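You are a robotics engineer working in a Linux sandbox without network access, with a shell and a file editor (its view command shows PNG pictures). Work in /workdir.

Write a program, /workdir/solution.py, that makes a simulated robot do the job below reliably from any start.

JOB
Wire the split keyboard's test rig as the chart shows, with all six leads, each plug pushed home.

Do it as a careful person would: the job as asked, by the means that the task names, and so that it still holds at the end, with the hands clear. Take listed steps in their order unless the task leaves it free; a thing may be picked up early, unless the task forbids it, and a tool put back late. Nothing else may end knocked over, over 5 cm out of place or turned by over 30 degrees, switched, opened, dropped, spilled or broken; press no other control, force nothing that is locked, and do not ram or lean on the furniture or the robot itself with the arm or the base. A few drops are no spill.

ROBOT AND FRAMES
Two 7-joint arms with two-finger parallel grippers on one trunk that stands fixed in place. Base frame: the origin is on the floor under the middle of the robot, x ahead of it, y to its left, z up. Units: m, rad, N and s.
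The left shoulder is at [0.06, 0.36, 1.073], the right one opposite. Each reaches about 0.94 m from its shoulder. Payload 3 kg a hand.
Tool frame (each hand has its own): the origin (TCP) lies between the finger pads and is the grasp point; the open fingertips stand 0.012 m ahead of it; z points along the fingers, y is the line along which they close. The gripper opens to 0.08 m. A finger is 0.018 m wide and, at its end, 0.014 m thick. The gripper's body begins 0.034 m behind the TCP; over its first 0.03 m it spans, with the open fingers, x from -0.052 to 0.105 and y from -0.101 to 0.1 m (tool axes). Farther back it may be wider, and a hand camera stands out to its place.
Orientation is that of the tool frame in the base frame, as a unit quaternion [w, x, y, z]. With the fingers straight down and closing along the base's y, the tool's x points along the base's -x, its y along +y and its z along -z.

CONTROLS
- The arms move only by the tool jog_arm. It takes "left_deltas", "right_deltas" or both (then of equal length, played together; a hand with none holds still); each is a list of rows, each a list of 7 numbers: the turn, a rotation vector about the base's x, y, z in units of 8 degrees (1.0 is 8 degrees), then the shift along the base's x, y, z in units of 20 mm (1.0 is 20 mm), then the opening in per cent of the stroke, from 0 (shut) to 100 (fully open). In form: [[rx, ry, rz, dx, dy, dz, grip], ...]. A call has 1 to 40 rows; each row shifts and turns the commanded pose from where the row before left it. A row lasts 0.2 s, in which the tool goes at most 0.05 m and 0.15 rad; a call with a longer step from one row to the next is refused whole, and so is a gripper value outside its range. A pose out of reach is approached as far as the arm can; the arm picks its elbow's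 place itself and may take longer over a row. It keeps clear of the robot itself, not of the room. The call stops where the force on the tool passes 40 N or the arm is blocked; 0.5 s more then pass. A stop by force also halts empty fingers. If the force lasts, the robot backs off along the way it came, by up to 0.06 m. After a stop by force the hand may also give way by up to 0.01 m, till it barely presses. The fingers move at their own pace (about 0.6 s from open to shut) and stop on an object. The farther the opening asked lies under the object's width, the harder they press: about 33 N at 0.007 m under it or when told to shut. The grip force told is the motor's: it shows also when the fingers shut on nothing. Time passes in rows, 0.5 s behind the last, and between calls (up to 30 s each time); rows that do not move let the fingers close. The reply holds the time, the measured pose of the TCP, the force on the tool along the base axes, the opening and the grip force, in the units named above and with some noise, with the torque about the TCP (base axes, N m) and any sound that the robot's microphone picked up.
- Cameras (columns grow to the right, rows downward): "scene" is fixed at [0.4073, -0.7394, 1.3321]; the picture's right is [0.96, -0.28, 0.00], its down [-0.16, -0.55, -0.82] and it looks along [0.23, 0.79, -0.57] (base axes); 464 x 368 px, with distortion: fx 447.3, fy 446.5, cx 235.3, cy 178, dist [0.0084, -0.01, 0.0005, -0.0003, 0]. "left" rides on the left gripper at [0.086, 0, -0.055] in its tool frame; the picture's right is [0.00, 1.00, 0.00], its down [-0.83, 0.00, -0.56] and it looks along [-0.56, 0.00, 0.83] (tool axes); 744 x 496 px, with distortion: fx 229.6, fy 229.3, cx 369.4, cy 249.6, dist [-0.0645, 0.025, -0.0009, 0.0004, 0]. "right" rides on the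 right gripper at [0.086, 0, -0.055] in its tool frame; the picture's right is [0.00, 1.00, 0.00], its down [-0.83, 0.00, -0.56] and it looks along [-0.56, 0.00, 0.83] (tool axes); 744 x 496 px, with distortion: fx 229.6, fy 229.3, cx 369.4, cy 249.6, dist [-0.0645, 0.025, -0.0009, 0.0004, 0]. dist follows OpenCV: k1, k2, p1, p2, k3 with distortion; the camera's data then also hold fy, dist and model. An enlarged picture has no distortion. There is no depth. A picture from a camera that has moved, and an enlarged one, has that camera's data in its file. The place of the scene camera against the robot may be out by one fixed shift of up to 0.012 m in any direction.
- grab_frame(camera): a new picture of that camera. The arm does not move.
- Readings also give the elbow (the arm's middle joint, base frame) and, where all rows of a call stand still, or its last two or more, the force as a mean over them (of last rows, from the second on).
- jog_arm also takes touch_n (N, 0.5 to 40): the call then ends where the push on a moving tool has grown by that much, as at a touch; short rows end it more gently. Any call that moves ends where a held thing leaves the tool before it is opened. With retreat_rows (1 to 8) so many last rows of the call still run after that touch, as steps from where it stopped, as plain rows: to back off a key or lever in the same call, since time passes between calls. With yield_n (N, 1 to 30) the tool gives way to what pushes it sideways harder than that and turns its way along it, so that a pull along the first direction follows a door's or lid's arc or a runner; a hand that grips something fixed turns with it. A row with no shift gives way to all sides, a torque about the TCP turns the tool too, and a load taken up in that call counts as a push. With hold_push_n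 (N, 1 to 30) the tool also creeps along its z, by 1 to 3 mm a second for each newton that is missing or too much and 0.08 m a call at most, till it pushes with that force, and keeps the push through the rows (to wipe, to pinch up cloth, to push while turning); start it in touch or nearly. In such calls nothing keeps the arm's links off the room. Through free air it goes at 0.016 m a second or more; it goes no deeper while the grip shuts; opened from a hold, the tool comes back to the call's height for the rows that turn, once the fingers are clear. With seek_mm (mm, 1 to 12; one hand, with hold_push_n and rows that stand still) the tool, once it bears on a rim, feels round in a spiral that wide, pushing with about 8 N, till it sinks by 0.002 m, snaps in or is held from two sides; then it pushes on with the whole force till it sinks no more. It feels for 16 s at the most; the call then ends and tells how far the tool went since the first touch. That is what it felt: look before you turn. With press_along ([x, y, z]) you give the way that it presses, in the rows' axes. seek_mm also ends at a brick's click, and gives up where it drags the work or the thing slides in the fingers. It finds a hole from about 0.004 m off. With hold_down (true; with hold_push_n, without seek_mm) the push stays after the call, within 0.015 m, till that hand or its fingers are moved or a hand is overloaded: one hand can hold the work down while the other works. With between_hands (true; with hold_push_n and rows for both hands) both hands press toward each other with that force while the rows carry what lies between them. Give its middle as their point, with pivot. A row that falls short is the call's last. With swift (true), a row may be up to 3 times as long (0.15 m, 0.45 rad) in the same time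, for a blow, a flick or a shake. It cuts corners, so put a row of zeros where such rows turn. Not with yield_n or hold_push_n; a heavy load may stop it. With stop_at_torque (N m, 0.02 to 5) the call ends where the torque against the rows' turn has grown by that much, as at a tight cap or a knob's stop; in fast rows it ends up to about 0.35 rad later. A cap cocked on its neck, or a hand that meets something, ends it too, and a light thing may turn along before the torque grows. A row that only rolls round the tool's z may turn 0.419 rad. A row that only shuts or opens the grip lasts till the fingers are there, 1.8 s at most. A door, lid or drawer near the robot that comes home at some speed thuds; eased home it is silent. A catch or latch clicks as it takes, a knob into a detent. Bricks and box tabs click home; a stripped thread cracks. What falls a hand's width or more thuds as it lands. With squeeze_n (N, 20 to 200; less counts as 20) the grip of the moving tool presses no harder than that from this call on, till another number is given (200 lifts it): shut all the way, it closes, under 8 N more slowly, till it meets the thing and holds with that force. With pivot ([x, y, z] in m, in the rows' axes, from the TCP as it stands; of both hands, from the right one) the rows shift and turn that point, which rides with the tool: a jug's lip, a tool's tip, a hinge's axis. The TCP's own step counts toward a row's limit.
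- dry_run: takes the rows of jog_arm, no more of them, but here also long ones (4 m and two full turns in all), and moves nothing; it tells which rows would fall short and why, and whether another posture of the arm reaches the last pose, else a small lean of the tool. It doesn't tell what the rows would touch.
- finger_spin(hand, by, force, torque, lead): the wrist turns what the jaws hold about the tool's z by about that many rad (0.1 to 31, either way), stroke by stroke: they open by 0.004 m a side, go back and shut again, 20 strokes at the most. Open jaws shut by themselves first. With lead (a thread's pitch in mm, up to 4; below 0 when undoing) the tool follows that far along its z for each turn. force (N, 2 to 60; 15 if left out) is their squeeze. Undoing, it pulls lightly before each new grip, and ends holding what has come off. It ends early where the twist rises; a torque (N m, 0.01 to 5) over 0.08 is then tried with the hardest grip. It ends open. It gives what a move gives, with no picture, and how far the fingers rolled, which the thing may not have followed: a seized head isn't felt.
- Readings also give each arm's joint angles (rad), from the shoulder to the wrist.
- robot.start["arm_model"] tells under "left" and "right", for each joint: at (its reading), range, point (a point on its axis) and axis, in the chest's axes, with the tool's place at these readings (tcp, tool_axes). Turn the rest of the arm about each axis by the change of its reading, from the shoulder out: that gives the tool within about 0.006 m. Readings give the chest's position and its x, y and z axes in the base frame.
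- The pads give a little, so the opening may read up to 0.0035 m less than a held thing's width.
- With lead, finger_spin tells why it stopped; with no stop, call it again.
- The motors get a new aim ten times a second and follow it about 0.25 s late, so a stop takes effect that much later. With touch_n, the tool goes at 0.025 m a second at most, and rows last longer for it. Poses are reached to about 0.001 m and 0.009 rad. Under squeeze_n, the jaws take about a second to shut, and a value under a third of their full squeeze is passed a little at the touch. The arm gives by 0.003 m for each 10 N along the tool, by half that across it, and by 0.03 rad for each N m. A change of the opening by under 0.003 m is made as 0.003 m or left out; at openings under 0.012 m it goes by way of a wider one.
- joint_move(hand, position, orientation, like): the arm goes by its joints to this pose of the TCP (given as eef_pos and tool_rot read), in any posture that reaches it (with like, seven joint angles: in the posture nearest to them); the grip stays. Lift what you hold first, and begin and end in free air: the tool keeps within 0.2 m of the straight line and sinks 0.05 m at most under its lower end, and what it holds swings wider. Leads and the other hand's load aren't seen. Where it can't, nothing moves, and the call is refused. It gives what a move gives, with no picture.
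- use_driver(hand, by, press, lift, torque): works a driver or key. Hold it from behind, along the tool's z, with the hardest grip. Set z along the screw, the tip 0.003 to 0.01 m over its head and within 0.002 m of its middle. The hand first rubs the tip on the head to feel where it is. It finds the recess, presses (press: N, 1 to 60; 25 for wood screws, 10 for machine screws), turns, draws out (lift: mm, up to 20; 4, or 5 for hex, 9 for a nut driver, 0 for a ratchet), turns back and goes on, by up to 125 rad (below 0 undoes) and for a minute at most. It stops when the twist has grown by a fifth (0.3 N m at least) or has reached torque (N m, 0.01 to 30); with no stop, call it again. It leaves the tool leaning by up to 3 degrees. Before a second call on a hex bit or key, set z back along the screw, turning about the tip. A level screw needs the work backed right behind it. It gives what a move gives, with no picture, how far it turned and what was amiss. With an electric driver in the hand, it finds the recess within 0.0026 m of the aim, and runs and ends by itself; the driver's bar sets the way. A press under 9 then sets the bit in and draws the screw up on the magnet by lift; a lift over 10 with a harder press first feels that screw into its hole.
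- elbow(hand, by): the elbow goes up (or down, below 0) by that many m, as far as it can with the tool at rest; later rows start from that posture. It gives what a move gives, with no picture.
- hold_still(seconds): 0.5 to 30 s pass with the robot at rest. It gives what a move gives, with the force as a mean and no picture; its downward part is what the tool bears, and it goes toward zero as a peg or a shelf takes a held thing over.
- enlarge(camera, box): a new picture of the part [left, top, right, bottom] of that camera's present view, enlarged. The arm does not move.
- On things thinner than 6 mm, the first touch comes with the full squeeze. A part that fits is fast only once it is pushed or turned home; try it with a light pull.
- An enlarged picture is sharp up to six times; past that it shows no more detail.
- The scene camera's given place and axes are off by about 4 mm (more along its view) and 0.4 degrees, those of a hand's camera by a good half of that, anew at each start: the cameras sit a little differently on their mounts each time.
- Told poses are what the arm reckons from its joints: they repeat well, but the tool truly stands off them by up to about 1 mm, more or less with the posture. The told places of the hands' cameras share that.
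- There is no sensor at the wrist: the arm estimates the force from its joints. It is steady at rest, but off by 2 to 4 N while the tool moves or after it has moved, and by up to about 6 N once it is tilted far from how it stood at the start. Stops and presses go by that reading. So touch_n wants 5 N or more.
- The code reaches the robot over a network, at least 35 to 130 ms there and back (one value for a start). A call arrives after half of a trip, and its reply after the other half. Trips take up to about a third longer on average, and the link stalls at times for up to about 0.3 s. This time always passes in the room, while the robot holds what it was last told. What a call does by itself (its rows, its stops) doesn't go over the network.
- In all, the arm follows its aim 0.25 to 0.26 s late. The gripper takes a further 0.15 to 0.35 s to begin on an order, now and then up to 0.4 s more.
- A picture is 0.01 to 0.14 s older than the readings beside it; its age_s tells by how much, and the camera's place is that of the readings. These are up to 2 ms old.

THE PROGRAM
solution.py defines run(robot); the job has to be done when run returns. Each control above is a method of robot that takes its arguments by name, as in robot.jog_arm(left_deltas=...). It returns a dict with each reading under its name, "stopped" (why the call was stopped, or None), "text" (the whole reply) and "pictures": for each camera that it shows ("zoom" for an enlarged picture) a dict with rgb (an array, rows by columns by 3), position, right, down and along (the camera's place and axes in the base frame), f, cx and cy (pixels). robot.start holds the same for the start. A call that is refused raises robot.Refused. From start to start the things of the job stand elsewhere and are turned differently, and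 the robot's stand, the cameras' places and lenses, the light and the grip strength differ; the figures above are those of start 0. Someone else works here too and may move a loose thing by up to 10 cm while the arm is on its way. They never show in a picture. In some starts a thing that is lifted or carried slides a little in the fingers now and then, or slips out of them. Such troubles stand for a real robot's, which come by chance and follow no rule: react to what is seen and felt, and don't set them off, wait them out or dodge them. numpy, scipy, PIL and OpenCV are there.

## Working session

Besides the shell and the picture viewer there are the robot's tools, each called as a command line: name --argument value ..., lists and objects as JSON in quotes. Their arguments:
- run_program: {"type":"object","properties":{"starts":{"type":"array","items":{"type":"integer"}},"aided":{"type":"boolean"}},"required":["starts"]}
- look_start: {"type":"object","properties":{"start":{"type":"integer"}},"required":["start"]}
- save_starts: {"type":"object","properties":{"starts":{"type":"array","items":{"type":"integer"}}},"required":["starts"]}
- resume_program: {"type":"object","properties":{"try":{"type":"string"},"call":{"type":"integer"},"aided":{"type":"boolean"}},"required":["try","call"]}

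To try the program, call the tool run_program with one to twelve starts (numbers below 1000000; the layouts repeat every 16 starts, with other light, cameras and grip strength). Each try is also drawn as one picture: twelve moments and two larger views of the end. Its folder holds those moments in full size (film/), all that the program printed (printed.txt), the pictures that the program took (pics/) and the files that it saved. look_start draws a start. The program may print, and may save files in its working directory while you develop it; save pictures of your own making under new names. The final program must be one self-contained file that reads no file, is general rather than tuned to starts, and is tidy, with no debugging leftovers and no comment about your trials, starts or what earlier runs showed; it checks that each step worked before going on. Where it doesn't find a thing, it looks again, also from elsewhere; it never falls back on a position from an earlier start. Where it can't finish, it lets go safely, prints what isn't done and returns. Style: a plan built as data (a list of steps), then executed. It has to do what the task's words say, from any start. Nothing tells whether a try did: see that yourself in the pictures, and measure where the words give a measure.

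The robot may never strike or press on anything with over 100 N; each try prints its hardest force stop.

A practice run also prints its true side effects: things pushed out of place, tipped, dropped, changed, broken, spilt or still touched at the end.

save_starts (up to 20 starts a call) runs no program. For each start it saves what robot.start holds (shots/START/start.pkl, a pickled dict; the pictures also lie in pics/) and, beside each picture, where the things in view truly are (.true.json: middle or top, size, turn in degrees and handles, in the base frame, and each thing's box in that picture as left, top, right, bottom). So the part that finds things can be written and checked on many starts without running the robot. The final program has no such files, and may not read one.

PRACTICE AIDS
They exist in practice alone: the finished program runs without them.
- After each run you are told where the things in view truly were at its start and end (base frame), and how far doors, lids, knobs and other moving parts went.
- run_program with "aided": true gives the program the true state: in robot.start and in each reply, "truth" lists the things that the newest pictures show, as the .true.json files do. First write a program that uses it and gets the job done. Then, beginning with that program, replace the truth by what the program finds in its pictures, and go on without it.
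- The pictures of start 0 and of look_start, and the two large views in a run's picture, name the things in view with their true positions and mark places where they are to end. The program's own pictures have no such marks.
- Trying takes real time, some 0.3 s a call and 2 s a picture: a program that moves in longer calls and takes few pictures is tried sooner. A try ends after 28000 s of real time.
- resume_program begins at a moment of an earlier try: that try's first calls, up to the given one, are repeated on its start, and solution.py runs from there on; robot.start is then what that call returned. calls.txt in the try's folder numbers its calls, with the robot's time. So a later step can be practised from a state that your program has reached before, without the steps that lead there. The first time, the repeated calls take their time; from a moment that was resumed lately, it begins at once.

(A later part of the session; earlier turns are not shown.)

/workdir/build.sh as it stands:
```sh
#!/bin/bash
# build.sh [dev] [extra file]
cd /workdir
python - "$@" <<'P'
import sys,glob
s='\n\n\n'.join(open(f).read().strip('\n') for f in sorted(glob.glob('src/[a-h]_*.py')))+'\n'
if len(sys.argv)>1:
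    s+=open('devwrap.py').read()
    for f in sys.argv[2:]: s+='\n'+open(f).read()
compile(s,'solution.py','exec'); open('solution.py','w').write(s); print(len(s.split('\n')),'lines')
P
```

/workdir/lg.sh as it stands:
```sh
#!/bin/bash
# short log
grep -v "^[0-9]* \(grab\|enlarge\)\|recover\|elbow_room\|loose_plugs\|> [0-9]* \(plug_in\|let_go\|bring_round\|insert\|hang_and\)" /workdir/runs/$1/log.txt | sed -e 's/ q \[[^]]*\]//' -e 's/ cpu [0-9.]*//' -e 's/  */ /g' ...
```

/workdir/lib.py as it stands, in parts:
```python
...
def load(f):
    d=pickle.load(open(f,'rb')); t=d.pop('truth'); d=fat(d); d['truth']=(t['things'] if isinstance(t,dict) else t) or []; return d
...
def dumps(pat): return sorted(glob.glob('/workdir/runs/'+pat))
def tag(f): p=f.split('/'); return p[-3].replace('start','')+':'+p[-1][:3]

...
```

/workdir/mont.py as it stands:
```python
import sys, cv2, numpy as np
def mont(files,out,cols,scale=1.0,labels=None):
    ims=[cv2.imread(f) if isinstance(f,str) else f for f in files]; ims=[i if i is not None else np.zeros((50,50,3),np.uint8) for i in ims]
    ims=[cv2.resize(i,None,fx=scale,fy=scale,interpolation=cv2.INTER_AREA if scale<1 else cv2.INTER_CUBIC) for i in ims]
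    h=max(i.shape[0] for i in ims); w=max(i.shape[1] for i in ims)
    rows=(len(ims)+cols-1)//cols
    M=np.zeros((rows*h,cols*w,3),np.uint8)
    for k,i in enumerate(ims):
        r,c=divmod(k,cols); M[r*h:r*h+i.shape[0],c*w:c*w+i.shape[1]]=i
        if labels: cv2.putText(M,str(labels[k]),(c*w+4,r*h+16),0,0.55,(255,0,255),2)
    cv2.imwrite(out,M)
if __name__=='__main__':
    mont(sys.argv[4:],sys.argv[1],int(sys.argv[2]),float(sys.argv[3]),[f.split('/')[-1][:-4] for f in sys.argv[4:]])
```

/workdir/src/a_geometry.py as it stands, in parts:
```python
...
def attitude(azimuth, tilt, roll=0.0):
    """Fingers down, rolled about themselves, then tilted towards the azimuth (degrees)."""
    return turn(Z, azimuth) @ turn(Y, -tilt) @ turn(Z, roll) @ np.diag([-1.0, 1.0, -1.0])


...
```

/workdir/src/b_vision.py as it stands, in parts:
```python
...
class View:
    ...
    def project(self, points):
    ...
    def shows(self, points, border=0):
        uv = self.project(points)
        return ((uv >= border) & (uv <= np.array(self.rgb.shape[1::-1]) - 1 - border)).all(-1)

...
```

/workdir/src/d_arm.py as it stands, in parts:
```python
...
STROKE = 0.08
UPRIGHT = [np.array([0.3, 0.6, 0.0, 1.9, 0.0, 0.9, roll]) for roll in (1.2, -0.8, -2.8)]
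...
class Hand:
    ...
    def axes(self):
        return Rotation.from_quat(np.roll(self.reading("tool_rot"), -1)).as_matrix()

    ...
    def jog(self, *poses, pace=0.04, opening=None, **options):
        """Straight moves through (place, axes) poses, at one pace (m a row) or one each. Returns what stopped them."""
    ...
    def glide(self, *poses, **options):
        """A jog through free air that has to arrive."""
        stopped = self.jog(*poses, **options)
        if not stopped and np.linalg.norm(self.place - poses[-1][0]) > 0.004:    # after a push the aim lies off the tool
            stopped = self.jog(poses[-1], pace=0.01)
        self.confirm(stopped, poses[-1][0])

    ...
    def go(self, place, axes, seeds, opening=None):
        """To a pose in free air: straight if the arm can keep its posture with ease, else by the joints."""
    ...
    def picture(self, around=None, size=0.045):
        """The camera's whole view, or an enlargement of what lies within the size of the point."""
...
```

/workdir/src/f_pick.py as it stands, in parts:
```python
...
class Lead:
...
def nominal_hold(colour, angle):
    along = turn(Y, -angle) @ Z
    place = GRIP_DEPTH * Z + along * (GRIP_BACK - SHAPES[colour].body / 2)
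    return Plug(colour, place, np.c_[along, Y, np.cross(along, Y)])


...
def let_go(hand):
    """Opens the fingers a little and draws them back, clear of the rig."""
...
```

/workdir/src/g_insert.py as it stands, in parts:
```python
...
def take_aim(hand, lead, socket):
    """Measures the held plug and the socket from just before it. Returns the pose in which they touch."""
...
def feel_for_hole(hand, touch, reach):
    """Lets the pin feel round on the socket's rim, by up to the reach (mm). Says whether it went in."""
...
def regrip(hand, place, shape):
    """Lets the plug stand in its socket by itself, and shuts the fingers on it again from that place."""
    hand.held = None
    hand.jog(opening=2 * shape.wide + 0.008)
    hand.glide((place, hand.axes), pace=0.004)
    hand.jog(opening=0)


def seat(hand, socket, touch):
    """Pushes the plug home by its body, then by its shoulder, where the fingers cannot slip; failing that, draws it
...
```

```bash
cd /workdir && ./lg.sh 024_start59 443 527 190 | grep -v "^== 525"
```

```text
443 t757 jog_a r 10 [0.58, -0.2283, 0.9195] z [ 0.97 -0.1 -0.22] gap 0.0205 F [0.6, 1.0, -0.5] 
== 443 plug_in [. blue left LINK]
444 t761 joint r 0 [0.5307, -0.0588, 0.9096] z [-0.17 0. -0.98] gap 0.0205 F [0.3, -0.9, -0.3] 
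445 t763 jog_a r 1 [0.5306, -0.059, 0.9095] z [-0.17 0. -0.98] gap 0.0799 F [0.2, -1.0, -0.4] 
 > 447 find_plug [. blue left LINK] -> [<blue [ 0.5766 -0.0306 0.7448] az0 p0.0 r0 q0.96> .]
448 t766 jog_a r 4 [0.6351, -0.1008, 0.8343] z [ 0.14 -0. -0.99] gap 0.0799 F [1.0, 0.4, 0.1] 
451 t768 jog_a r 2 [0.6355, -0.0262, 0.8343] z [ 0.14 -0.01 -0.99] gap 0.0799 F [1.2, -0.9, -0.5] 
 > 453 examine [right <blue [ 0.5766 -0.0306 0.7448] az0 p0.0 r0 q0.96>] -> [<blue [ 0.5781 -0.032 0.7458] az-4 p1.3 r0 q0.79> .]
454 t772 jog_a r 2 [0.5708, -0.0316, 0.8145] z [ 0.28 -0.01 -0.96] gap 0.0294 F [1.8, 1.4, 0.4] 
455 t773 jog_a r 3 [0.5707, -0.0309, 0.7713] z [ 0.29 -0.02 -0.96] gap 0.0294 F [1.2, 0.7, 1.5] 
456 t775 jog_a r 10 [0.5708, -0.032, 0.7546] z [ 0.28 -0.02 -0.96] gap 0.0294 F [0.8, 1.2, 0.7] T7
457 t776 jog_a r 1 [0.5708, -0.032, 0.7546] z [ 0.28 -0.02 -0.96] gap 0.0097 F [0.6, 0.9, 0.7] 
 > 457 close_on [right held([-4.47 0. 10.463] ang 72.1 q0.00) <blue [ 0.5781 -0.032 0.7458] az-4 p1.3 r0 q0.79> [ 0.5707 -0.0316 0.7541] M 0.0290 [0.0082 0.0116]] -> True
 > 457 grip_for_plugging [right held([-4.47 0. 10.463] ang 72.1 q0.00) blue left LINK <blue [ 0.5781 -0.032 0.7458] az-4 p1.3 r0 q0.79> 0.0275] -> True
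458 t778 jog_a r 3 [0.5702, -0.0317, 0.7845] z [ 0.28 -0.02 -0.96] gap 0.0097 F [1.6, 0.2, -0.8] 
459 t781 jog_a r 16 [0.4909, -0.0864, 1.1597] z [ 0.28 -0.02 -0.96] gap 0.0097 F [0.6, -0.5, -0.8] 
 > 461 free_spot [. right held([-4.47 0. 10.463] ang 72.1 q0.00) blue [ 0.4906 -0.0866 0.7393] 0.0550 0.1200] -> [ 0.4906 -0.0861 0.7413]
462 t788 joint r 0 [0.4282, -0.0966, 1.1595] z [-0.17 -0. -0.98] gap 0.0097 F [1.0, -0.2, 0.2] 
463 t791 joint r 0 [0.4288, -0.0969, 1.139] z [ 0.95 0.01 -0.31] gap 0.0097 F [1.3, 0.6, 3.1] 
464 t796 jog_a r 23 [0.5463, -0.0212, 0.8896] z [ 0.95 0.02 -0.3 ] gap 0.0097 F [1.8, 0.9, 1.0] 
465 t799 jog_a r 9 [0.6369, 0.0256, 0.8378] z [ 0.95 0.01 -0.31] gap 0.0097 F [1.1, 1.2, 2.3] 
 > 467 sight_held [right held([-5.3341 0.7552 10.2482] ang 75.4 q0.78)] -> None
 > 468 sight_box [right held([-5.3341 0.7552 10.2482] ang 75.4 q0.78) left LINK] -> True
 > 468 take_aim [right held([-5.3341 0.7552 10.2482] ang 75.4 q0.78) blue left LINK] -> [[0.6863 0.0441 0.8136] M]
469 t804 jog_a r 10 [0.6856, 0.0441, 0.8183] z [ 0.97 0.01 -0.26] gap 0.0097 F [1.5, 1.8, 2.2] 
470 t810 jog_a r 3 [0.6863, 0.0431, 0.8048] z [ 0.97 0.02 -0.24] gap 0.0097 F [1.7, 2.5, 2.7] STOP: sank went: [-0.0004, -0.0004, -0.005]
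 > 470 feel_for_hole [right held([-5.3341 0.7552 10.2482] ang 75.4 q0.78) [0.6863 0.0441 0.8136] 3] -> True
471 t812 jog_a r 16 [0.6863, 0.0431, 0.8049] z [ 0.97 0.02 -0.24] gap 0.0097 F [2.5, 2.4, 2.5] STOP: touch T7
472 t813 jog_a r 3 [0.6861, 0.043, 0.8048] z [ 0.97 0.02 -0.23] gap 0.0097 F [-0.2, 1.2, 13.5] 
473 t813 jog_a r 1 [0.686, 0.043, 0.8045] z [ 0.97 0.02 -0.22] gap 0.0097 F [-0.4, 1.8, 18.1] 
474 t814 jog_a r 1 [0.6859, 0.043, 0.8044] z [ 0.98 0.02 -0.22] gap 0.0097 F [-0.8, 1.5, 19.4] 
475 t815 jog_a r 1 [0.6861, 0.0431, 0.8041] z [ 0.98 0.02 -0.22] gap 0.0097 F [-1.3, 0.9, 21.3] 
476 t816 jog_a r 1 [0.6864, 0.043, 0.8022] z [ 0.97 0.02 -0.22] gap 0.0097 F [-3.4, -0.6, 20.2] 
477 t816 jog_a r 1 [0.6866, 0.0431, 0.8023] z [ 0.97 0.02 -0.23] gap 0.0097 F [-7.1, -2.7, 20.9] 
478 t818 jog_a r 3 [0.6864, 0.043, 0.8022] z [ 0.98 0.02 -0.22] gap 0.0097 F [4.0, 1.8, 16.8] 
479 t818 jog_a r 1 [0.6863, 0.0429, 0.8022] z [ 0.98 0.02 -0.22] gap 0.0097 F [4.5, 3.0, 20.0] 
480 t819 jog_a r 1 [0.6862, 0.0429, 0.8021] z [ 0.98 0.02 -0.21] gap 0.0097 F [9.7, 4.2, 18.5] 
481 t820 jog_a r 1 [0.6861, 0.0429, 0.8021] z [ 0.98 0.02 -0.21] gap 0.0097 F [8.4, 3.4, 22.2] 
482 t821 jog_a r 3 [0.6865, 0.0428, 0.8042] z [ 0.97 0.02 -0.23] gap 0.0097 F [1.4, 2.8, 4.8] 
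 > 482 push [right held([-5.3341 0.7552 10.2482] ang 75.4 q0.78) [0.6863 0.0441 0.8136] 19 0.7976] -> False
483 t823 jog_a r 1 [0.6865, 0.0428, 0.8041] z [ 0.97 0.02 -0.24] gap 0.0197 F [0.6, 1.6, 0.7] 
484 t824 jog_a r 6 [0.6867, 0.0434, 0.8225] z [ 0.97 0.02 -0.24] gap 0.0197 F [0.4, 2.1, -0.5] 
485 t826 jog_a r 1 [0.6866, 0.0433, 0.8224] z [ 0.97 0.02 -0.24] gap 0.0059 F [0.4, 1.9, -0.5] 
 > 485 regrip [right [0.6872 0.0432 0.8244] [0.0140 0.0250 0.0055 0.0055]] -> None
486 t827 jog_a r 16 [0.6865, 0.0431, 0.8224] z [ 0.97 0.02 -0.23] gap 0.0059 F [0.3, 1.7, 0.4] STOP: touch T7
487 t828 jog_a r 3 [0.6874, 0.0433, 0.8222] z [ 0.97 0.01 -0.23] gap 0.0057 F [-0.2, 0.9, 12.2] 
488 t829 jog_a r 1 [0.6872, 0.0432, 0.8218] z [ 0.97 0.02 -0.22] gap 0.0057 F [1.5, 1.6, 14.7] 
489 t830 jog_a r 1 [0.6868, 0.0431, 0.8206] z [ 0.98 0.02 -0.22] gap 0.0057 F [0.1, 0.3, 17.2] 
490 t831 jog_a r 1 [0.6865, 0.043, 0.8202] z [ 0.98 0.02 -0.22] gap 0.0057 F [0.2, 1.0, 21.7] 
491 t831 jog_a r 1 [0.6865, 0.0432, 0.8198] z [ 0.98 0.02 -0.21] gap 0.0062 F [-0.1, 1.4, 25.0] heard: snap
492 t832 jog_a r 3 [0.6872, 0.0438, 0.8217] z [ 0.97 0.02 -0.23] gap 0.0062 F [0.5, 0.0, 5.6] 
 > 492 push [right [0.6872 0.0432 0.8244] 30 0.8114] -> True
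 > 492 seat [right left LINK [0.6863 0.0441 0.8136]] -> True
493 t834 jog_a r 1 [0.6873, 0.0438, 0.8216] z [ 0.97 0.01 -0.24] gap 0.0213 F [1.1, -0.1, 1.6] 
494 t837 jog_a r 10 [0.5807, 0.0424, 0.9177] z [ 0.97 0.02 -0.24] gap 0.0213 F [1.1, 1.8, 1.0] 
== 494 plug_in [. blue right LINK]
495 t839 jog_a r 10 [0.54, -0.0852, 0.9099] z [ 0. 0. -1.] gap 0.0797 F [1.4, 0.6, 0.3] 
 > 497 find_plug [. blue right LINK] -> [<blue [ 0.4586 -0.0792 0.7448] az-160 p0.0 r0 q0.99> .]
498 t842 jog_a r 5 [0.3775, -0.0344, 0.8352] z [-0.13 -0.04 -0.99] gap 0.0797 F [1.3, -0.5, -0.1] 
501 t844 jog_a r 2 [0.4037, -0.1041, 0.8341] z [-0.14 -0.05 -0.99] gap 0.0797 F [0.6, 1.6, 0.0] 
 > 503 examine [right <blue [ 0.4586 -0.0792 0.7448] az-160 p0.0 r0 q0.99>] -> [<blue [ 0.4587 -0.0795 0.7464] az-161 p1.2 r0 q0.78> .]
504 t848 jog_a r 2 [0.4661, -0.0775, 0.8146] z [-0.22 -0.08 -0.97] gap 0.0294 F [0.4, -0.1, 0.1] 
505 t849 jog_a r 3 [0.4649, -0.0767, 0.7735] z [-0.22 -0.08 -0.97] gap 0.0294 F [1.2, 0.7, 0.8] 
506 t852 jog_a r 10 [0.4654, -0.0778, 0.7543] z [-0.23 -0.07 -0.97] gap 0.0294 F [2.4, -0.7, 2.0] T7
507 t853 jog_a r 1 [0.4654, -0.0777, 0.7544] z [-0.23 -0.07 -0.97] gap 0.0097 F [1.7, -0.4, 0.8] 
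 > 507 close_on [right held([-4.7632 -0. 9.4059] ang 74.9 q0.00) <blue [ 0.4587 -0.0795 0.7464] az-161 p1.2 r0 q0.78> [ 0.4654 -0.0772 0.7548] M 0.0290 [0.0082 0.0116]] -> True
 > 507 grip_for_plugging [right held([-4.7632 -0. 9.4059] ang 74.9 q0.00) blue right LINK <blue [ 0.4587 -0.0795 0.7464] az-161 p1.2 r0 q0.78> 0.0275] -> True
508 t856 jog_a r 10 [0.5707, -0.078, 0.8801] z [-0.23 -0.07 -0.97] gap 0.0097 F [-0.1, 0.2, -0.3] 
509 t860 joint r 0 [0.5703, -0.0772, 0.8798] z [ 0.96 -0.1 -0.27] gap 0.0097 F [2.1, -0.4, 1.0] 
510 t863 jog_a r 8 [0.6334, -0.1427, 0.837] z [ 0.96 -0.1 -0.26] gap 0.0097 F [0.5, 0.5, 2.4] 
 > 512 sight_held [right held([-3.8124 1.1617 8.581 ] ang 77.7 q0.71)] -> None
 > 514 sight_box [right held([-3.8124 1.1617 8.581 ] ang 77.7 q0.71) right LINK] -> False
515 t866 jog_a r 3 [0.623, -0.1787, 0.8369] z [ 0.98 0.01 -0.21] gap 0.0097 F [2.2, 1.5, 1.5] 
 > 517 sight_box [right held([-3.8124 1.1617 8.581 ] ang 77.7 q0.71) right LINK] -> True
 > 517 take_aim [right held([-3.8124 1.1617 8.581 ] ang 77.7 q0.71) blue right LINK] -> [[ 0.6831 -0.1599 0.8114] M]
518 t870 jog_a r 11 [0.6834, -0.1598, 0.8148] z [ 0.98 0.01 -0.21] gap 0.0097 F [0.3, 1.1, 1.5] 
519 t873 jog_a r 3 [0.6822, -0.1604, 0.8035] z [ 0.98 0. -0.2 ] gap 0.0097 F [1.2, 0.4, 4.6] STOP: sank went: [-0.0009, -0.0012, -0.0082]
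 > 519 feel_for_hole [right held([-3.8124 1.1617 8.581 ] ang 77.7 q0.71) [ 0.6831 -0.1599 0.8114] 3] -> True
520 t874 jog_a r 16 [0.6822, -0.1605, 0.8036] z [ 0.98 0. -0.2 ] gap 0.0097 F [1.7, 0.5, 3.3] STOP: touch T7
521 t876 jog_a r 3 [0.682, -0.1604, 0.8029] z [ 0.98 0. -0.19] gap 0.0097 F [-1.5, 0.7, 15.5] 
522 t876 jog_a r 1 [0.6819, -0.1604, 0.7986] z [ 0.98 0. -0.19] gap 0.0097 F [1.1, 1.1, 10.3] heard: snap
523 t877 jog_a r 1 [0.6822, -0.1604, 0.7986] z [ 0.98 0. -0.2 ] gap 0.0097 F [1.0, 0.9, 3.0] 
 > 523 push [right held([-3.8124 1.1617 8.581 ] ang 77.7 q0.71) [ 0.6831 -0.1599 0.8114] 19 0.7954] -> True
 > 523 seat [right held([-3.8124 1.1617 8.581 ] ang 77.7 q0.71) right LINK [ 0.6831 -0.1599 0.8114]] -> True
524 t878 jog_a r 1 [0.6821, -0.1604, 0.7985] z [ 0.98 0. -0.2 ] gap 0.0205 F [0.2, 1.1, 2.6] 
525 t881 jog_a r 10 [0.58, -0.1606, 0.9183] z [ 0.98 0. -0.2 ] gap 0.0205 F [0.8, 0.7, 0.1] 
 > 525 inspect [.] -> None
 > 525 inspect [.] -> None
526 t886 joint r 0 [0.3698, -0.5001, 0.9698] z [ 0.5 0.5 -0.71] gap 0.0205 F [1.1, 1.9, 0.2] 
527 t888 jog_a r 1 [0.3699, -0.5001, 0.9698] z [ 0.5 0.5 -0.71] gap 0.0799 F [1.3, 1.9, 0.2] 
```

```bash
cd /workdir && cat > t41.py <<'P'
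from lib import *
for f in dumps('024_start59/dump/[45]*.pkl'):
    d=load(f); print(tag(f),[(t['centre'],t.get('turn',t.get('turned'))) for t in d['truth'] if t['name']=='blue plug'])
print(d['truth'][1])
P
python t41.py; cat > sn.py <<'P'
import glob,re,sys,numpy as np
rows=[]
for f in sorted(sum((glob.glob('runs/%s/log.txt'%a) for a in sys.argv[1:]),[])):
    L=open(f).read().split('\n'); col='?'
    for i,l in enumerate(L):
        if l.startswith('==') and 'plug_in' in l: col=re.search(r'\[\. (\w+)',l)[1]
        m=re.search(r'> (\d+) push \[.*\[ ?([-\d. e]+)\] (\d+) \S+\] -> True',l)
        if m:
            up=np.array([float(x) for x in m[2].split()])
            J=[re.match(r'(\d+) t\d+ jog_a (\w) (\d+) (\[.*?\]) z .* gap (\S+) F (\[.*?\])',x) for x in L[i-4:i]]
            J=[j for j in J if j]
            if len(J)<3: continue
            z=[(up[2]-eval(j[4])[2])*1000 for j in J[-3:]]; F=[eval(j[6])[2] for j in J[-3:]]
            rows.append((int(m[3]),col,round(z[1],1),np.round(z,1),F,f.split('/')[1],m[1],J[-2][5]))
for force in (19,30):
  for c in ('red','white','yellow','blue'):
    R=sorted([r for r in rows if r[0]==force and r[1]==c],key=lambda r:r[2])
    if not R: continue
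    print(force,c,len(R),'depth pct',np.percentile([r[2] for r in R],[0,10,50,90,100]).round(1),'F after',np.percentile([r[4][1] for r in R],[0,50,90,100]).round(1))
    for r in R[:3]: print('    ',*r[3:])
P
python sn.py '018_*' '024_*'
```

```text
024_59:401 [([0.583, 0.01, 0.745], None), ([0.58, -0.031, 0.745], None)]
024_59:402 [([0.583, 0.01, 0.745], None), ([0.58, -0.031, 0.745], None)]
024_59:416 [([0.583, 0.01, 0.745], None), ([0.58, -0.031, 0.745], None)]
024_59:422 [([0.583, 0.01, 0.745], None), ([0.58, -0.031, 0.745], None)]
024_59:433 [([0.583, 0.01, 0.745], None), ([0.58, -0.031, 0.745], None)]
024_59:434 [([0.583, 0.01, 0.745], None), ([0.58, -0.031, 0.745], None)]
024_59:447 [([0.583, 0.01, 0.745], None), ([0.58, -0.031, 0.745], None)]
024_59:453 [([0.583, 0.01, 0.745], None), ([0.58, -0.031, 0.745], None)]
024_59:461 [([0.368, -0.128, 0.821], None), ([0.5, -0.086, 1.151], None)]
024_59:467 [([0.452, -0.082, 0.746], None), ([0.645, 0.026, 0.829], None)]
024_59:468 [([0.452, -0.082, 0.746], None), ([0.645, 0.026, 0.829], None)]
024_59:497 [([0.458, -0.079, 0.746], None), ([0.696, 0.044, 0.796], None)]
024_59:503 [([0.458, -0.079, 0.746], None), ([0.696, 0.044, 0.796], None)]
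024_59:512 [([0.641, -0.144, 0.829], None), ([0.696, 0.044, 0.796], None)]
024_59:514 [([0.641, -0.144, 0.829], None), ([0.696, 0.044, 0.796], None)]
024_59:517 [([0.632, -0.178, 0.829], None), ([0.696, 0.044, 0.796], None)]
024_59:525 [([0.691, -0.16, 0.791], None), ([0.696, 0.044, 0.796], None)]
{'name': 'yellow plug', 'centre': [0.691, -0.015, 0.791], 'size': [0.011, 0.011, 0.05], 'yaw': 91.0, 'tilt': 0, 'foot_top_z': [0.766, 0.816]}
19 red 31 depth pct [ 5.7  7.8  9.4 10.8 11.3] F after [ 5.3 12.5 14.4 17.8]
     [1.9 5.7 5.6] [15.3, 12.7, 2.7] 024_start59 164 0.0108
     [2.4 6.1 7. ] [23.3, 14.3, 2.3] 024_start64 71 0.011
     [2.1 6.2 6.1] [16.3, 13.2, 3.9] 024_start50 178 0.011
19 white 17 depth pct [ 8.   8.6  9.6 10.9 11.9] F after [ 5.9 11.1 14.3 15.7]
     [3.9 8.  7.9] [16.1, 11.6, 4.2] 024_start62 249 0.015
     [4.8 8.5 8.4] [18.8, 14.9, 5.8] 024_start65 302 0.015
     [4.8 8.7 8.6] [16.8, 10.9, -1.4] 024_start55 194 0.0149
19 yellow 31 depth pct [11.3 11.5 13.7 14.9 16.5] F after [ 5.7 12.4 15.6 20.2]
     [ 7.  11.3 11.3] [19.6, 14.4, 6.7] 024_start50 697 0.0099
     [ 7.6 11.4 11.3] [12.1, 5.7, -0.5] 024_start50 601 0.0097
     [ 7.5 11.5 11.6] [10.3, 6.9, -0.9] 024_start55 436 0.0095
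19 blue 15 depth pct [11.8 12.6 14.2 15.1 16.1] F after [ 4.  12.3 16.9 17.8]
     [ 7.7 11.8 11.6] [11.1, 10.3, -0.8] 024_start55 470 0.0095
     [ 8.2 12.4 12.3] [12.6, 9.3, -0.4] 024_start50 755 0.0099
     [ 8.8 12.8 12.7] [14.8, 10.2, 1.9] 024_start50 793 0.0099
30 red 15 depth pct [4.1 4.2 4.5 5.5 9.6] F after [ 8.2 11.4 19.1 21.8]
     [0.2 4.1 4. ] [10.5, 8.6, -1.3] 018_start57 80 0.005
     [0.1 4.2 4.1] [13.2, 11.3, -1.1] 018_start50 122 0.0053
     [0.5 4.2 4.2] [13.4, 11.8, 0.1] 018_start57 201 0.005
30 white 7 depth pct [5.  5.  5.2 7.1 9.2] F after [10.1 12.9 19.3 21.9]
     [1.4 5.  4.9] [12.6, 10.2, -1.0] 018_start55 238 0.0048
     [0.6 5.  4.9] [14.4, 12.9, 4.2] 018_start56 283 0.0045
     [0.6 5.  5. ] [14.7, 11.5, 3.8] 018_start56 321 0.0045
30 yellow 17 depth pct [4.2 4.5 5.3 6.  6.4] F after [ 6.9 11.  14.  23.9]
     [0.2 4.2 4.3] [11.8, 9.0, 1.8] 018_start56 504 0.0054
     [-0.2  4.3  4.2] [12.2, 9.3, -0.6] 018_start55 606 0.005
     [0.3 4.6 4.6] [10.2, 6.9, -0.8] 018_start55 727 0.005
30 blue 8 depth pct [4.2 4.4 4.6 5.1 5.2] F after [ 8.3 13.7 19.6 25. ]
     [-0.7  4.2  4.1] [16.3, 14.4, 7.4] 018_start50 682 0.0055
     [0.5 4.5 4.4] [15.8, 13.0, 4.5] 018_start56 594 0.0051
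     [0.2 4.5 4.5] [10.8, 8.3, -1.6] 018_start57 565 0.0054
```

```bash
cd /workdir && cat vd.py; ls runs/024_start59/film; python vd.py 1 2 '024_start59/dump/468*' '024_start59/dump/497*'
```

```text
from lib import *
import sys
ims=[];lab=[]
sc=float(sys.argv[1]); cols=int(sys.argv[2])
for pat in sys.argv[3:]:
  for f in dumps(pat):
    d=load(f); n=f.split('/')[-1][4:-4]
    for v in d['views']:
        P=[]
        if n=='examine' and d['result']: P=[d['result'][0]]
        if n=='sight_held': h=d['after'][0]; P=[h.held.moved(h.place,h.axes)]
        if n=='find_plug' and d['result']: P=[d['result'][0]]
        if n=='standing_plug' and d['result']: P=[d['result']]
        im=draw(v,P)
        if False:
            for u in v.project(d['result']+RING_RADIUS*CIRCLE): cv2.circle(im,(int(u[0]),int(u[1])),2,(255,0,255),-1)
        if n in('examine','sight_held') and P: print(tag(f),n,ppr(P[0]),near_truth(d,P[0]))
        ims.append(im); lab.append(tag(f))
mont(ims,'view/a.png',cols,sc,lab)
00_0s.png
01_39s.png
02_61s.png
03_96s.png
04_151s.png
05_199s.png
06_282s.png
07_354s.png
08_495s.png
09_684s.png
10_761s.png
11_888s.png
```

View /workdir/view/a.png

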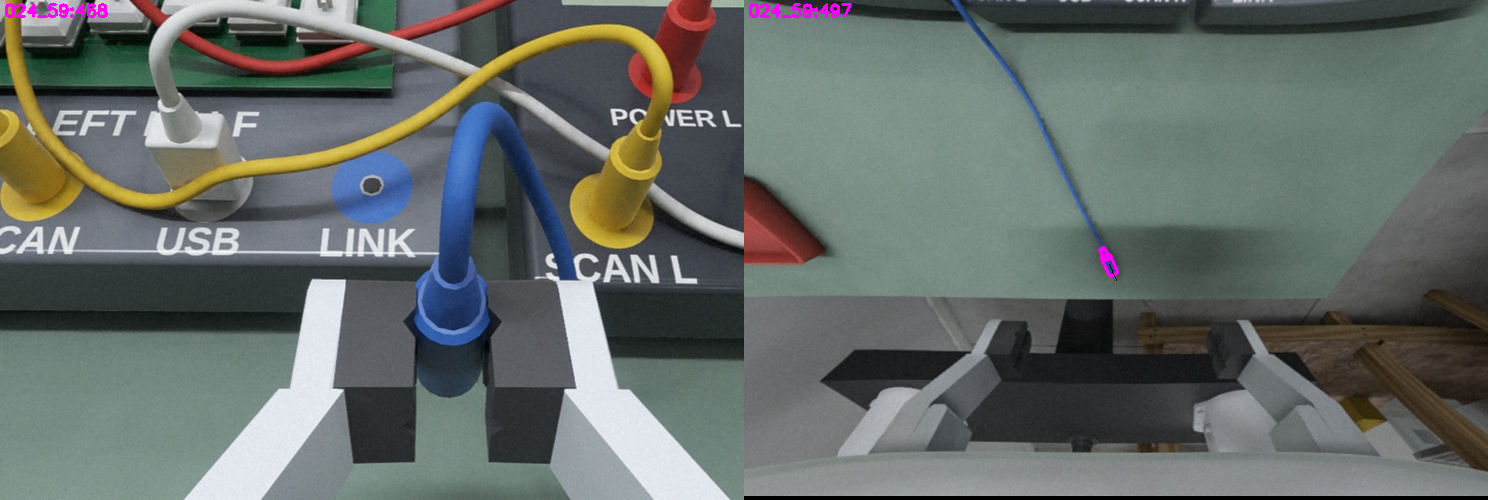

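```bash
cd /workdir && ls runs/024_start59 runs/024_start59/pics | tail -30 | tr '\n' ' '; python -c "
from PIL import Image
im=Image.open('runs/024_start59/film.png'); print(im.size)
w,h=im.size
im=Image.open('runs/024_start59/film/11_888s.png'); print(im.size)
"; python vd.py 1 2 '024_start59/dump/51[47]*'
```

```text
482_zoom.json 482_zoom.png 483_zoom.json 483_zoom.png 497_right.json 497_right.png 500_zoom.json 500_zoom.png 503_zoom.json 503_zoom.png 511_right.json 511_right.png 517_zoom.json 517_zoom.png 518_zoom.json 518_zoom.png 548_right.json 548_right.png 551_zoom.json 551_zoom.png 554_zoom.json 554_zoom.png 564_zoom.json 564_zoom.png 565_zoom.json 565_zoom.png 566_zoom.json 566_zoom.png 569_zoom.json 569_zoom.png (1280, 1000)
(640, 400)
```

View /workdir/runs/024_start59/film.png

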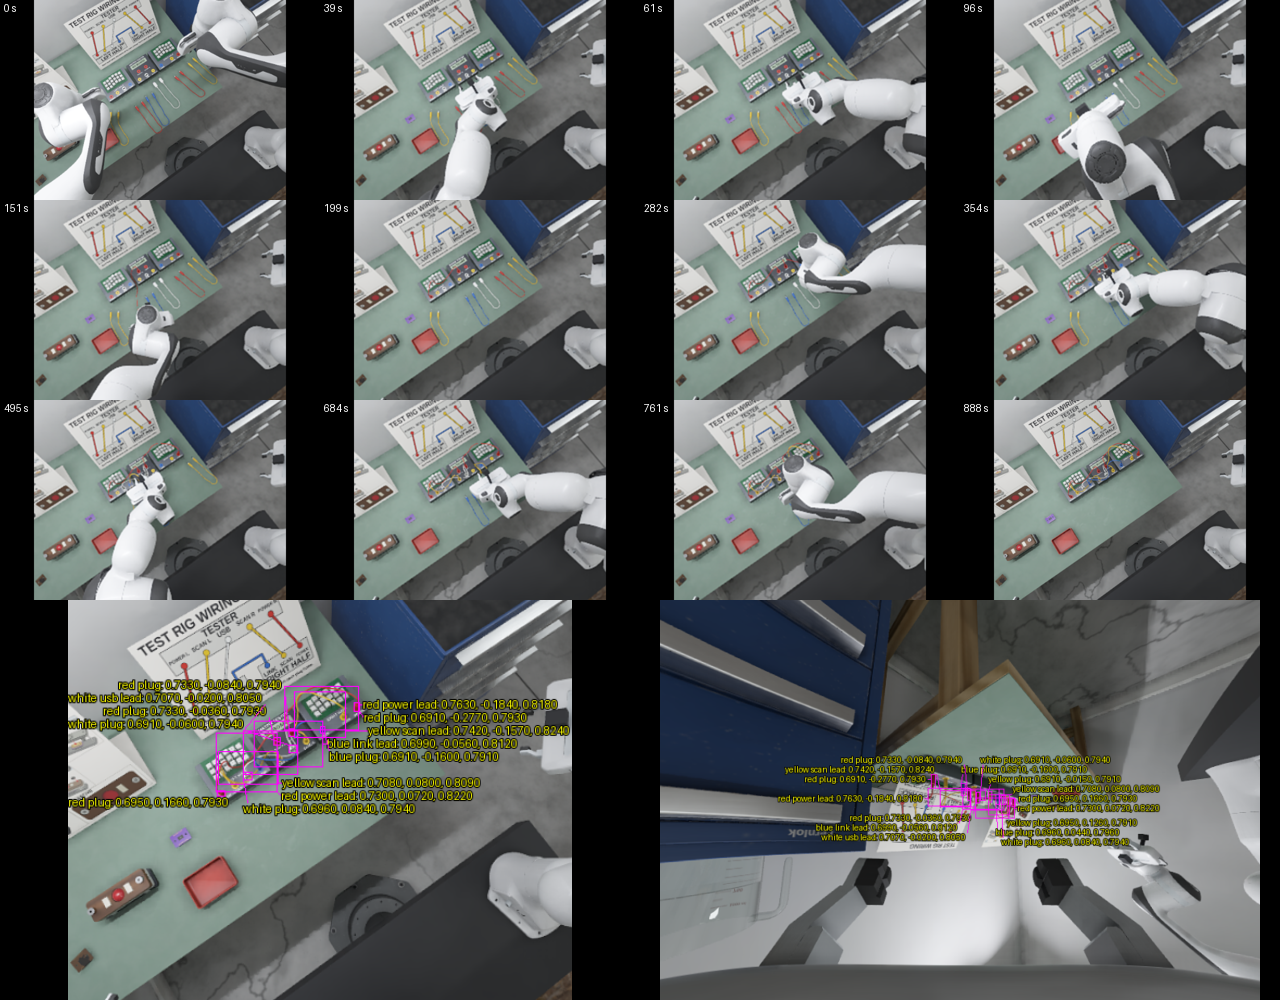

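```bash
cd /workdir && cat mkres.py; sed -n '468,470p;492,495p' runs/024_start59/calls.txt | cut -c1-150; wc -l runs/024_start59/calls.txt; cat x3.py | head -30
```

```text
# mkres.py RUN DUMPNAME script.py : solution.py that restores the station from a dump and runs script's trial(station)
import sys,pickle,base64,zlib,subprocess,numpy as np
R,dump,script=sys.argv[1:4]
st=pickle.load(open('shots/%s/start.pkl'%R.split('start')[1],'rb'))
for p in st['pictures'].values(): p['rgb']=np.zeros_like(p['rgb'])
d=pickle.load(open('runs/%s/dump/%s.pkl'%(R,dump),'rb'))
S=d['after'][0][1]
state=dict(start=st,sockets=S['sockets'],filled=S['filled'],top=S['top'],hands={k:(v[1]['mount'],v[1]['mat']) for k,v in S['hands'].items()})
blob=base64.b64encode(zlib.compress(pickle.dumps(state))).decode()
open('res_tmp.py','w').write(open(script).read()+'''
def run(robot):
    import base64, zlib
    S=_pk.loads(zlib.decompress(base64.b64decode(%r)))
    rob=_Rob(robot); rob.start=S['start']
    station=Station(rob); station.sockets,station.filled,station.top=S['sockets'],S['filled'],S['top']
    station.call('hold_still',seconds=0.5)
    for k,h in station.hands.items(): h.mount,h.mat=S['hands'][k]; h.opening=h.gap
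    try: trial(station)
    except Exception: _log(_tb.format_exc()); raise
'''%blob)
subprocess.run(['./build.sh','dev','res_tmp.py'])
468 809.7 s jog_arm
469 811.5 s jog_arm
470 812.7 s jog_arm
492 836.6 s jog_arm
493 839.3 s jog_arm
494 840.3 s hold_still
495 840.4 s grab_frame
525 runs/024_start59/calls.txt
import numpy as np
np.set_printoptions(precision=1, suppress=True, linewidth=200)
def run(robot):
    r=robot.hold_still(seconds=0.5); H='left' if r['left_finger_gap']<0.03 else 'right'; p0=np.array(r[H+'_eef_pos']); o=r
    def to(c):
        nonlocal o
        for _ in range(2):
            d=(p0+np.array(c)/1000-o[H+'_eef_pos'])/0.02; o=robot.jog_arm(**{H+'_deltas':[[0,0,0,*(d/3),0]]*3})
    for c in ((0,9),(8,0),(-8,0),(5,-6),(0,0)):
        m=(np.array(o[H+'_eef_pos'])-p0)*1000
        to((m[0],m[1],3)); to((*c,3)); to((*c,0))
        t=o['time_s']; o=robot.jog_arm(hold_push_n=10, seek_mm=3, press_along=[0,0,-1],**{H+'_deltas':[[0]*7]*3})
        print(c,(np.array(o[H+'_eef_pos'])-p0)*1000,'t %.0f'%(o['time_s']-t),'F',o[H+'_wrist_force'],o['stopped'] and o['stopped'][25:100],[l[-30:] for l in o['text'].split('\n') if 'first touch' in l])
```

save_starts --starts '[59]'

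```text
shots/59: start.pkl, pics/000_scene.true.json, pics/000_right.true.json, pics/000_left.true.json
```

```bash
cd /workdir && cat > x4.py <<'P'
def peek(station,name,socket):
    o=station.hands['left']; m=station.sockets[socket]
    cv2.imwrite('p_%s.png'%name,o.picture(m+[0,0,0.012],0.03).rgb[:,:,::-1])
def trial(station):
    hand=station.hands['right']; socket='left LINK'; lead=Lead('blue',('left LINK','right LINK')); m=station.sockets[socket]
    hand.opening=0; hand.hold(nominal_hold('blue',75))
    o=station.hands['left']
    o.go(m+[0.0,0.17,0.12],attitude(-90,30),UPRIGHT,STROKE)
    peek(station,'0',socket)
    touch,tool=take_aim(hand,lead,socket)
    hand.glide((touch + 0.016 * Z, tool),pace=0.01); peek(station,'1',socket)
    hand.glide((touch + 0.004 * Z, tool),pace=0.004); peek(station,'2',socket)
    feel_for_hole(hand,touch,3); peek(station,'3',socket)
    seat(hand,socket,touch); peek(station,'4',socket)
    if hand.held is None:
        hold=nominal_hold('blue',np.degrees(np.arccos(-hand.axes[2, 2])))
        t2=m-hand.axes@hold.tip
        regrip(hand,t2+(0.005-0.014)*Z,hold.shape); hand.hold(hold)
    for k in range(8): hand.jog((hand.place+0.003*Z,hand.axes),pace=0.002)
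    peek(station,'5',socket)
    hand.glide((touch+0.03*Z,tool),(touch+0.03*Z-0.05*X,tool),pace=0.006)
    touch,tool=take_aim(hand,lead,socket); peek(station,'6',socket)
    station.heard.clear()
    hand.glide((touch+0.003*Z-0.05*X,tool),(touch+0.003*Z+0.012*X,tool),pace=0.006); peek(station,'7',socket)
    hand.glide((touch+0.003*Z,tool),pace=0.004); peek(station,'8',socket)
    feel_for_hole(hand,touch,3); seat(hand,socket,touch); peek(station,'9',socket)
    let_go(hand)
P
python mkres.py 024_start59 447_find_plug x4.py
```

```text
1586 lines
```

resume_program --try "024_start59" --call 466 --aided true

```text
start 59: the program ran to its end; ended at 887 s after 78 calls; force stops 3, the hardest at 40 N; side effects: rig usb lead a on the floor; rig usb lead b on the floor; picture: runs/026_start59/film.png
truly, at the start (base frame, m): yellow scan lead middle [0.513, 0.236, 0.743]; yellow plug middle [0.624, 0.224, 0.745], turned -124.0 degrees; yellow plug middle [0.6, 0.189, 0.745], turned -124.0 degrees; red power lead middle [0.464, 0.059, 0.743]; red plug middle [0.568, 0.086, 0.746], turned -87.0 degrees; red plug middle [0.57, 0.044, 0.746], turned -87.0 degrees; blue link lead middle [0.475, -0.003, 0.743]; blue plug middle [0.583, 0.01, 0.745], turned -94.0 degrees; blue plug middle [0.58, -0.031, 0.745], turned -94.0 degrees; white usb lead middle [0.521, -0.102, 0.742]; white plug middle [0.623, -0.073, 0.744], turned -86.0 degrees; white plug middle [0.626, -0.115, 0.744], turned -86.0 degrees; red power lead middle [0.49, -0.245, 0.743]; red plug middle [0.586, -0.198, 0.746], turned -75.0 degrees; red plug middle [0.596, -0.238, 0.746], turned -75.0 degrees; yellow scan lead middle [0.511, -0.351, 0.743]
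truly, at the end (base frame, m): yellow scan lead middle [0.648, 0.067, 0.783]; yellow plug middle [0.691, -0.015, 0.791], turned 88.0 degrees; yellow plug middle [0.492, 0.129, 0.746], turned 61.0 degrees; red power lead middle [0.729, 0.071, 0.822]; red plug middle [0.733, -0.036, 0.793], turned 103.0 degrees; red plug middle [0.695, 0.166, 0.794], turned -31.0 degrees; blue link lead middle [0.637, -0.002, 0.77]; blue plug middle [0.474, -0.063, 0.746], turned -73.0 degrees; blue plug middle [0.696, 0.044, 0.791], turned 95.0 degrees; white usb lead middle [0.326, -0.47, 0.013]; white plug middle [0.442, -0.434, 0.005], turned -137.0 degrees; white plug middle [0.227, -0.481, 0.005], turned -31.0 degrees; red power lead middle [0.684, -0.137, 0.769]; red plug middle [0.53, -0.21, 0.746], turned -65.0 degrees; red plug middle [0.733, -0.084, 0.793], turned 97.0 degrees; yellow scan lead middle [0.654, -0.166, 0.78]
```

```bash
cd /workdir && ls runs | tail -3; ls runs/026_start59; ./lg.sh 026_start59 0 14 170; grep -c pop runs/026_start59/log.txt
```

```text
024_start64
024_start65
026_start59
calls.txt
dump
film
film.png
log.txt
p_0.png
p_1.png
p_2.png
p_3.png
p_4.png
p_5.png
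p_6.png
p_7.png
p_8.png
p_9.png
pics
printed.txt
solution.py
2 t811 jog_a l 11 [0.695, 0.2145, 0.8995] z [ 0. -0.5 -0.86] gap 0.0799 F [-1.6, 0.8, 2.4] 
5 t813 jog_a r 2 [0.6375, 0.0256, 0.8381] z [ 0.96 0.01 -0.26] gap 0.0097 F [0.8, 0.4, 1.3] 
 > 7 sight_held [right held([-5.4623 0.921 10.0746] ang 75.2 q0.78)] -> None
 > 9 sight_box [right held([-5.4623 0.921 10.0746] ang 75.2 q0.78) left LINK] -> False
10 t816 jog_a r 3 [0.626, 0.0614, 0.8385] z [ 0.97 0.01 -0.26] gap 0.0097 F [1.6, 0.8, 1.6] 
 > 13 sight_box [right held([-5.4623 0.921 10.0746] ang 75.2 q0.78) left LINK] -> False
14 t819 jog_a r 4 [0.6069, 0.0099, 0.8393] z [ 0.97 0.01 -0.25] gap 0.0097 F [2.0, 2.3, 1.2] 
1
```

```bash
cd /workdir && ./lg.sh 026_start59 14 80 130 | grep -v "sight_\|take_aim" | sed -e 's/z \[[^]]*\]//' | head -70; python - <<'P'
import cv2
from mont import mont
mont([cv2.imread('runs/026_start59/p_%d.png'%k) for k in range(10)],'view/a.png',5,0.55,[str(k) for k in range(10)])
P
```

```text
14 t819 jog_a r 4 [0.6069, 0.0099, 0.8393]  gap 0.0097 F [2.0, 2.3, 1.2] 
18 t822 jog_a r 9 [0.6854, 0.0443, 0.8288]  gap 0.0097 F [0.4, 0.8, 0.7] 
21 t825 jog_a r 3 [0.687, 0.0441, 0.8178]  gap 0.0097 F [1.1, 1.0, 2.5] 
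24 t829 jog_a r 3 [0.6864, 0.0436, 0.8053]  gap 0.0097 F [2.1, 1.1, 4.1] STOP: sank went: [-0.0005, -0.0005, -
 > 24 feel_for_hole [right held([-5.4623 0.921 10.0746] ang 75.2 q0.78) [0.6865 0.0443 0.8137] 3] -> True
27 t832 jog_a r 16 [0.6863, 0.0436, 0.8052]  gap 0.0097 F [1.9, 0.9, 3.4] STOP: touch T7
28 t833 jog_a r 3 [0.6862, 0.0435, 0.8051]  gap 0.0097 F [-0.5, 0.3, 14.0] 
29 t834 jog_a r 1 [0.686, 0.0434, 0.8045]  gap 0.0097 F [-2.4, -0.9, 18.0] 
30 t834 jog_a r 1 [0.6859, 0.0434, 0.8042]  gap 0.0097 F [0.0, -0.3, 20.7] 
31 t835 jog_a r 1 [0.6861, 0.0435, 0.804]  gap 0.0097 F [-0.5, -0.6, 22.2] 
32 t836 jog_a r 1 [0.6868, 0.0434, 0.7998]  gap 0.0097 F [-1.0, 1.4, 13.3] heard: snap
33 t837 jog_a r 2 [0.6869, 0.0435, 0.7999]  gap 0.0097 F [1.8, 1.9, 1.7] 
 > 33 push [right held([-5.4623 0.921 10.0746] ang 75.2 q0.78) [0.6865 0.0443 0.8137] 19 0.7977] -> True
 > 33 seat [right held([-5.4623 0.921 10.0746] ang 75.2 q0.78) left LINK [0.6865 0.0443 0.8137]] -> True
36 t839 jog_a r 2 [0.6871, 0.0435, 0.7999]  gap 0.0097 F [2.6, 2.6, -6.2] 
37 t840 jog_a r 2 [0.687, 0.0436, 0.807]  gap 0.0097 F [-2.1, 0.5, -0.7] 
38 t841 jog_a r 2 [0.687, 0.0434, 0.8083]  gap 0.0097 F [0.1, 1.3, -2.8] 
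39 t842 jog_a r 2 [0.6873, 0.0433, 0.812]  gap 0.0097 F [0.8, 1.8, 1.4] heard: pop
40 t843 jog_a r 2 [0.6869, 0.0433, 0.8147]  gap 0.0097 F [1.9, 1.5, 0.8] 
41 t844 jog_a r 2 [0.6871, 0.0432, 0.8173]  gap 0.0097 F [2.5, 2.3, 0.6] 
42 t845 jog_a r 2 [0.6866, 0.0433, 0.8208]  gap 0.0097 F [2.5, 2.3, -0.1] 
43 t846 jog_a r 2 [0.6869, 0.0434, 0.8241]  gap 0.0097 F [1.1, 1.6, 0.2] 
46 t850 jog_a r 13 [0.6366, 0.0448, 0.8429]  gap 0.0097 F [2.3, 1.7, 0.6] 
47 t851 jog_a r 2 [0.6366, 0.0256, 0.8388]  gap 0.0097 F [1.5, 0.8, 2.4] 
52 t854 jog_a r 3 [0.6258, 0.0624, 0.8387]  gap 0.0097 F [1.8, -0.1, 1.0] 
56 t857 jog_a r 4 [0.6066, 0.0089, 0.8391]  gap 0.0097 F [1.8, 1.8, 2.1] 
61 t863 jog_a r 20 [0.6977, 0.0436, 0.8163]  gap 0.0097 F [0.2, 0.8, 1.4] 
64 t865 jog_a r 3 [0.6863, 0.044, 0.8171]  gap 0.0097 F [2.5, 1.4, 0.6] 
67 t875 jog_a r 3 [0.6864, 0.0429, 0.8044]  gap 0.0097 F [1.8, 2.2, 2.3] STOP: sank went: [-0.0002, -0.0007, -0.
 > 67 feel_for_hole [right held([-5.6212 0.6725 10.151 ] ang 76.0 q0.79) [0.6864 0.044 0.8137] 3] -> True
68 t877 jog_a r 16 [0.6863, 0.0429, 0.8044]  gap 0.0097 F [1.8, 1.8, 1.5] STOP: touch T7
69 t878 jog_a r 3 [0.6863, 0.043, 0.8044]  gap 0.0097 F [0.8, 1.0, 12.2] 
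70 t878 jog_a r 1 [0.6862, 0.0429, 0.8043]  gap 0.0097 F [0.9, 1.8, 15.2] 
71 t879 jog_a r 1 [0.686, 0.0431, 0.8035]  gap 0.0097 F [-1.2, 0.6, 19.5] 
72 t880 jog_a r 1 [0.6862, 0.0432, 0.8031]  gap 0.0097 F [-4.6, -0.4, 19.7] 
73 t881 jog_a r 1 [0.687, 0.0431, 0.7995]  gap 0.0097 F [-2.7, 1.5, 12.7] heard: snap
74 t882 jog_a r 2 [0.6872, 0.0432, 0.7995]  gap 0.0097 F [0.4, 2.3, 1.2] 
 > 74 push [right held([-5.6212 0.6725 10.151 ] ang 76.0 q0.79) [0.6864 0.044 0.8137] 19 0.7977] -> True
 > 74 seat [right held([-5.6212 0.6725 10.151 ] ang 76.0 q0.79) left LINK [0.6864 0.044 0.8137]] -> True
77 t884 jog_a r 1 [0.6875, 0.0426, 0.7994]  gap 0.0205 F [2.0, 0.4, 1.0] 
78 t887 jog_a r 10 [0.58, 0.0432, 0.9193]  gap 0.0205 F [1.4, 1.4, 0.2] 
```

View /workdir/view/a.png

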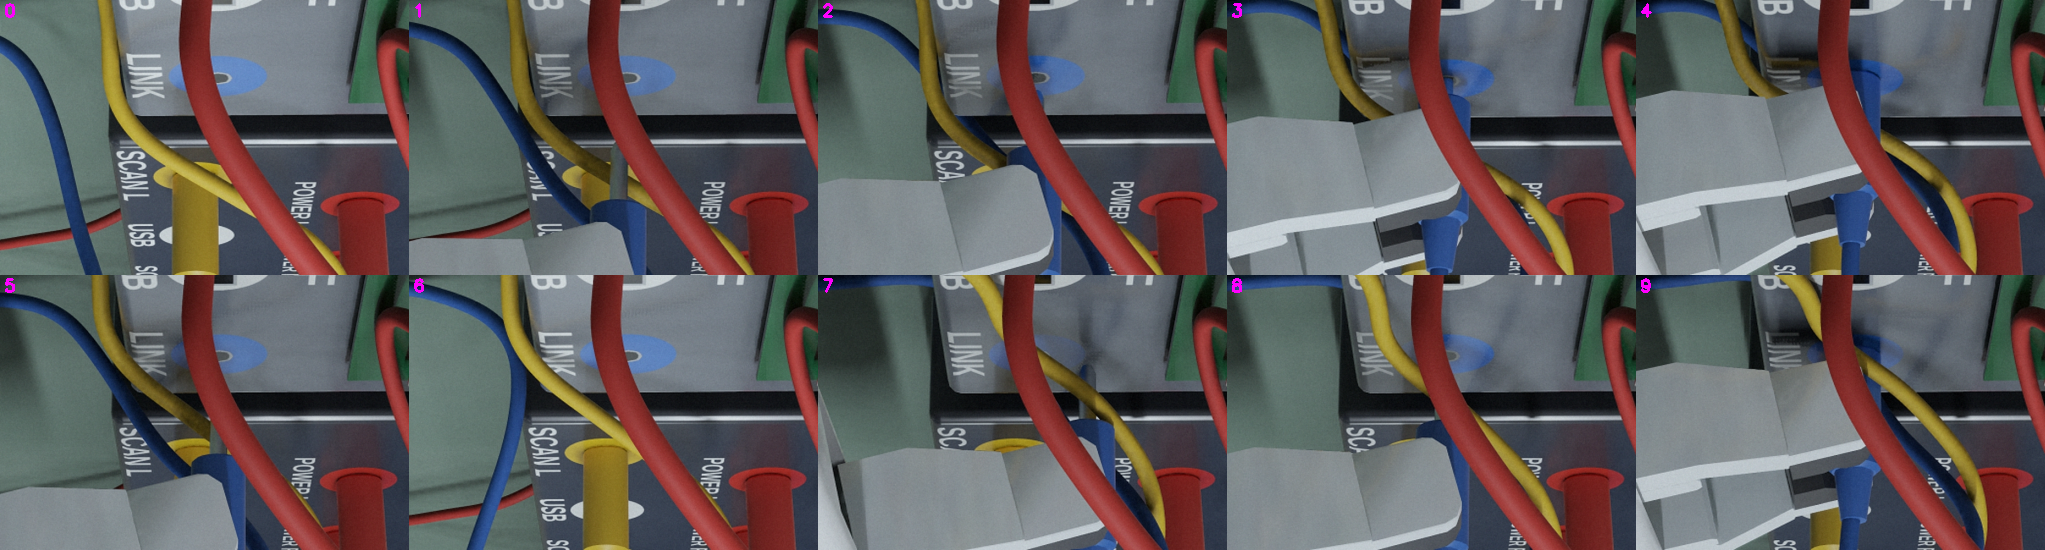

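```bash
cd /workdir && python vd.py 1 2 '024_start59/dump/51[47]*'; cat > t42.py <<'P'
from lib import *
for f in dumps('024_start59/dump/5[01]*.pkl'):
    d=load(f)
    for v in d['views']: print(tag(f),v.shows(np.array([0.696,0.044,0.785])),v.project(np.array([0.696,0.044,0.785])).round())
P
python t42.py
```

```text
024_59:503 False [  20945. -135701.]
024_59:503 False [ -20503. -137001.]
024_59:512 False [-818.   72.]
024_59:514 False [-524.  226.]
024_59:514 True [ 56. 280.]
024_59:517 False [-454.  156.]
```

```bash
cd /workdir && python - <<'P'
from lib import *
v=load(dumps('024_start59/dump/514*')[0])['views'][1]
im=v.rgb[170:350,0:220,::-1]; cv2.imwrite('view/a.png',cv2.resize(im,None,fx=4,fy=4,interpolation=cv2.INTER_CUBIC))
P
```

```text
(no output)
```

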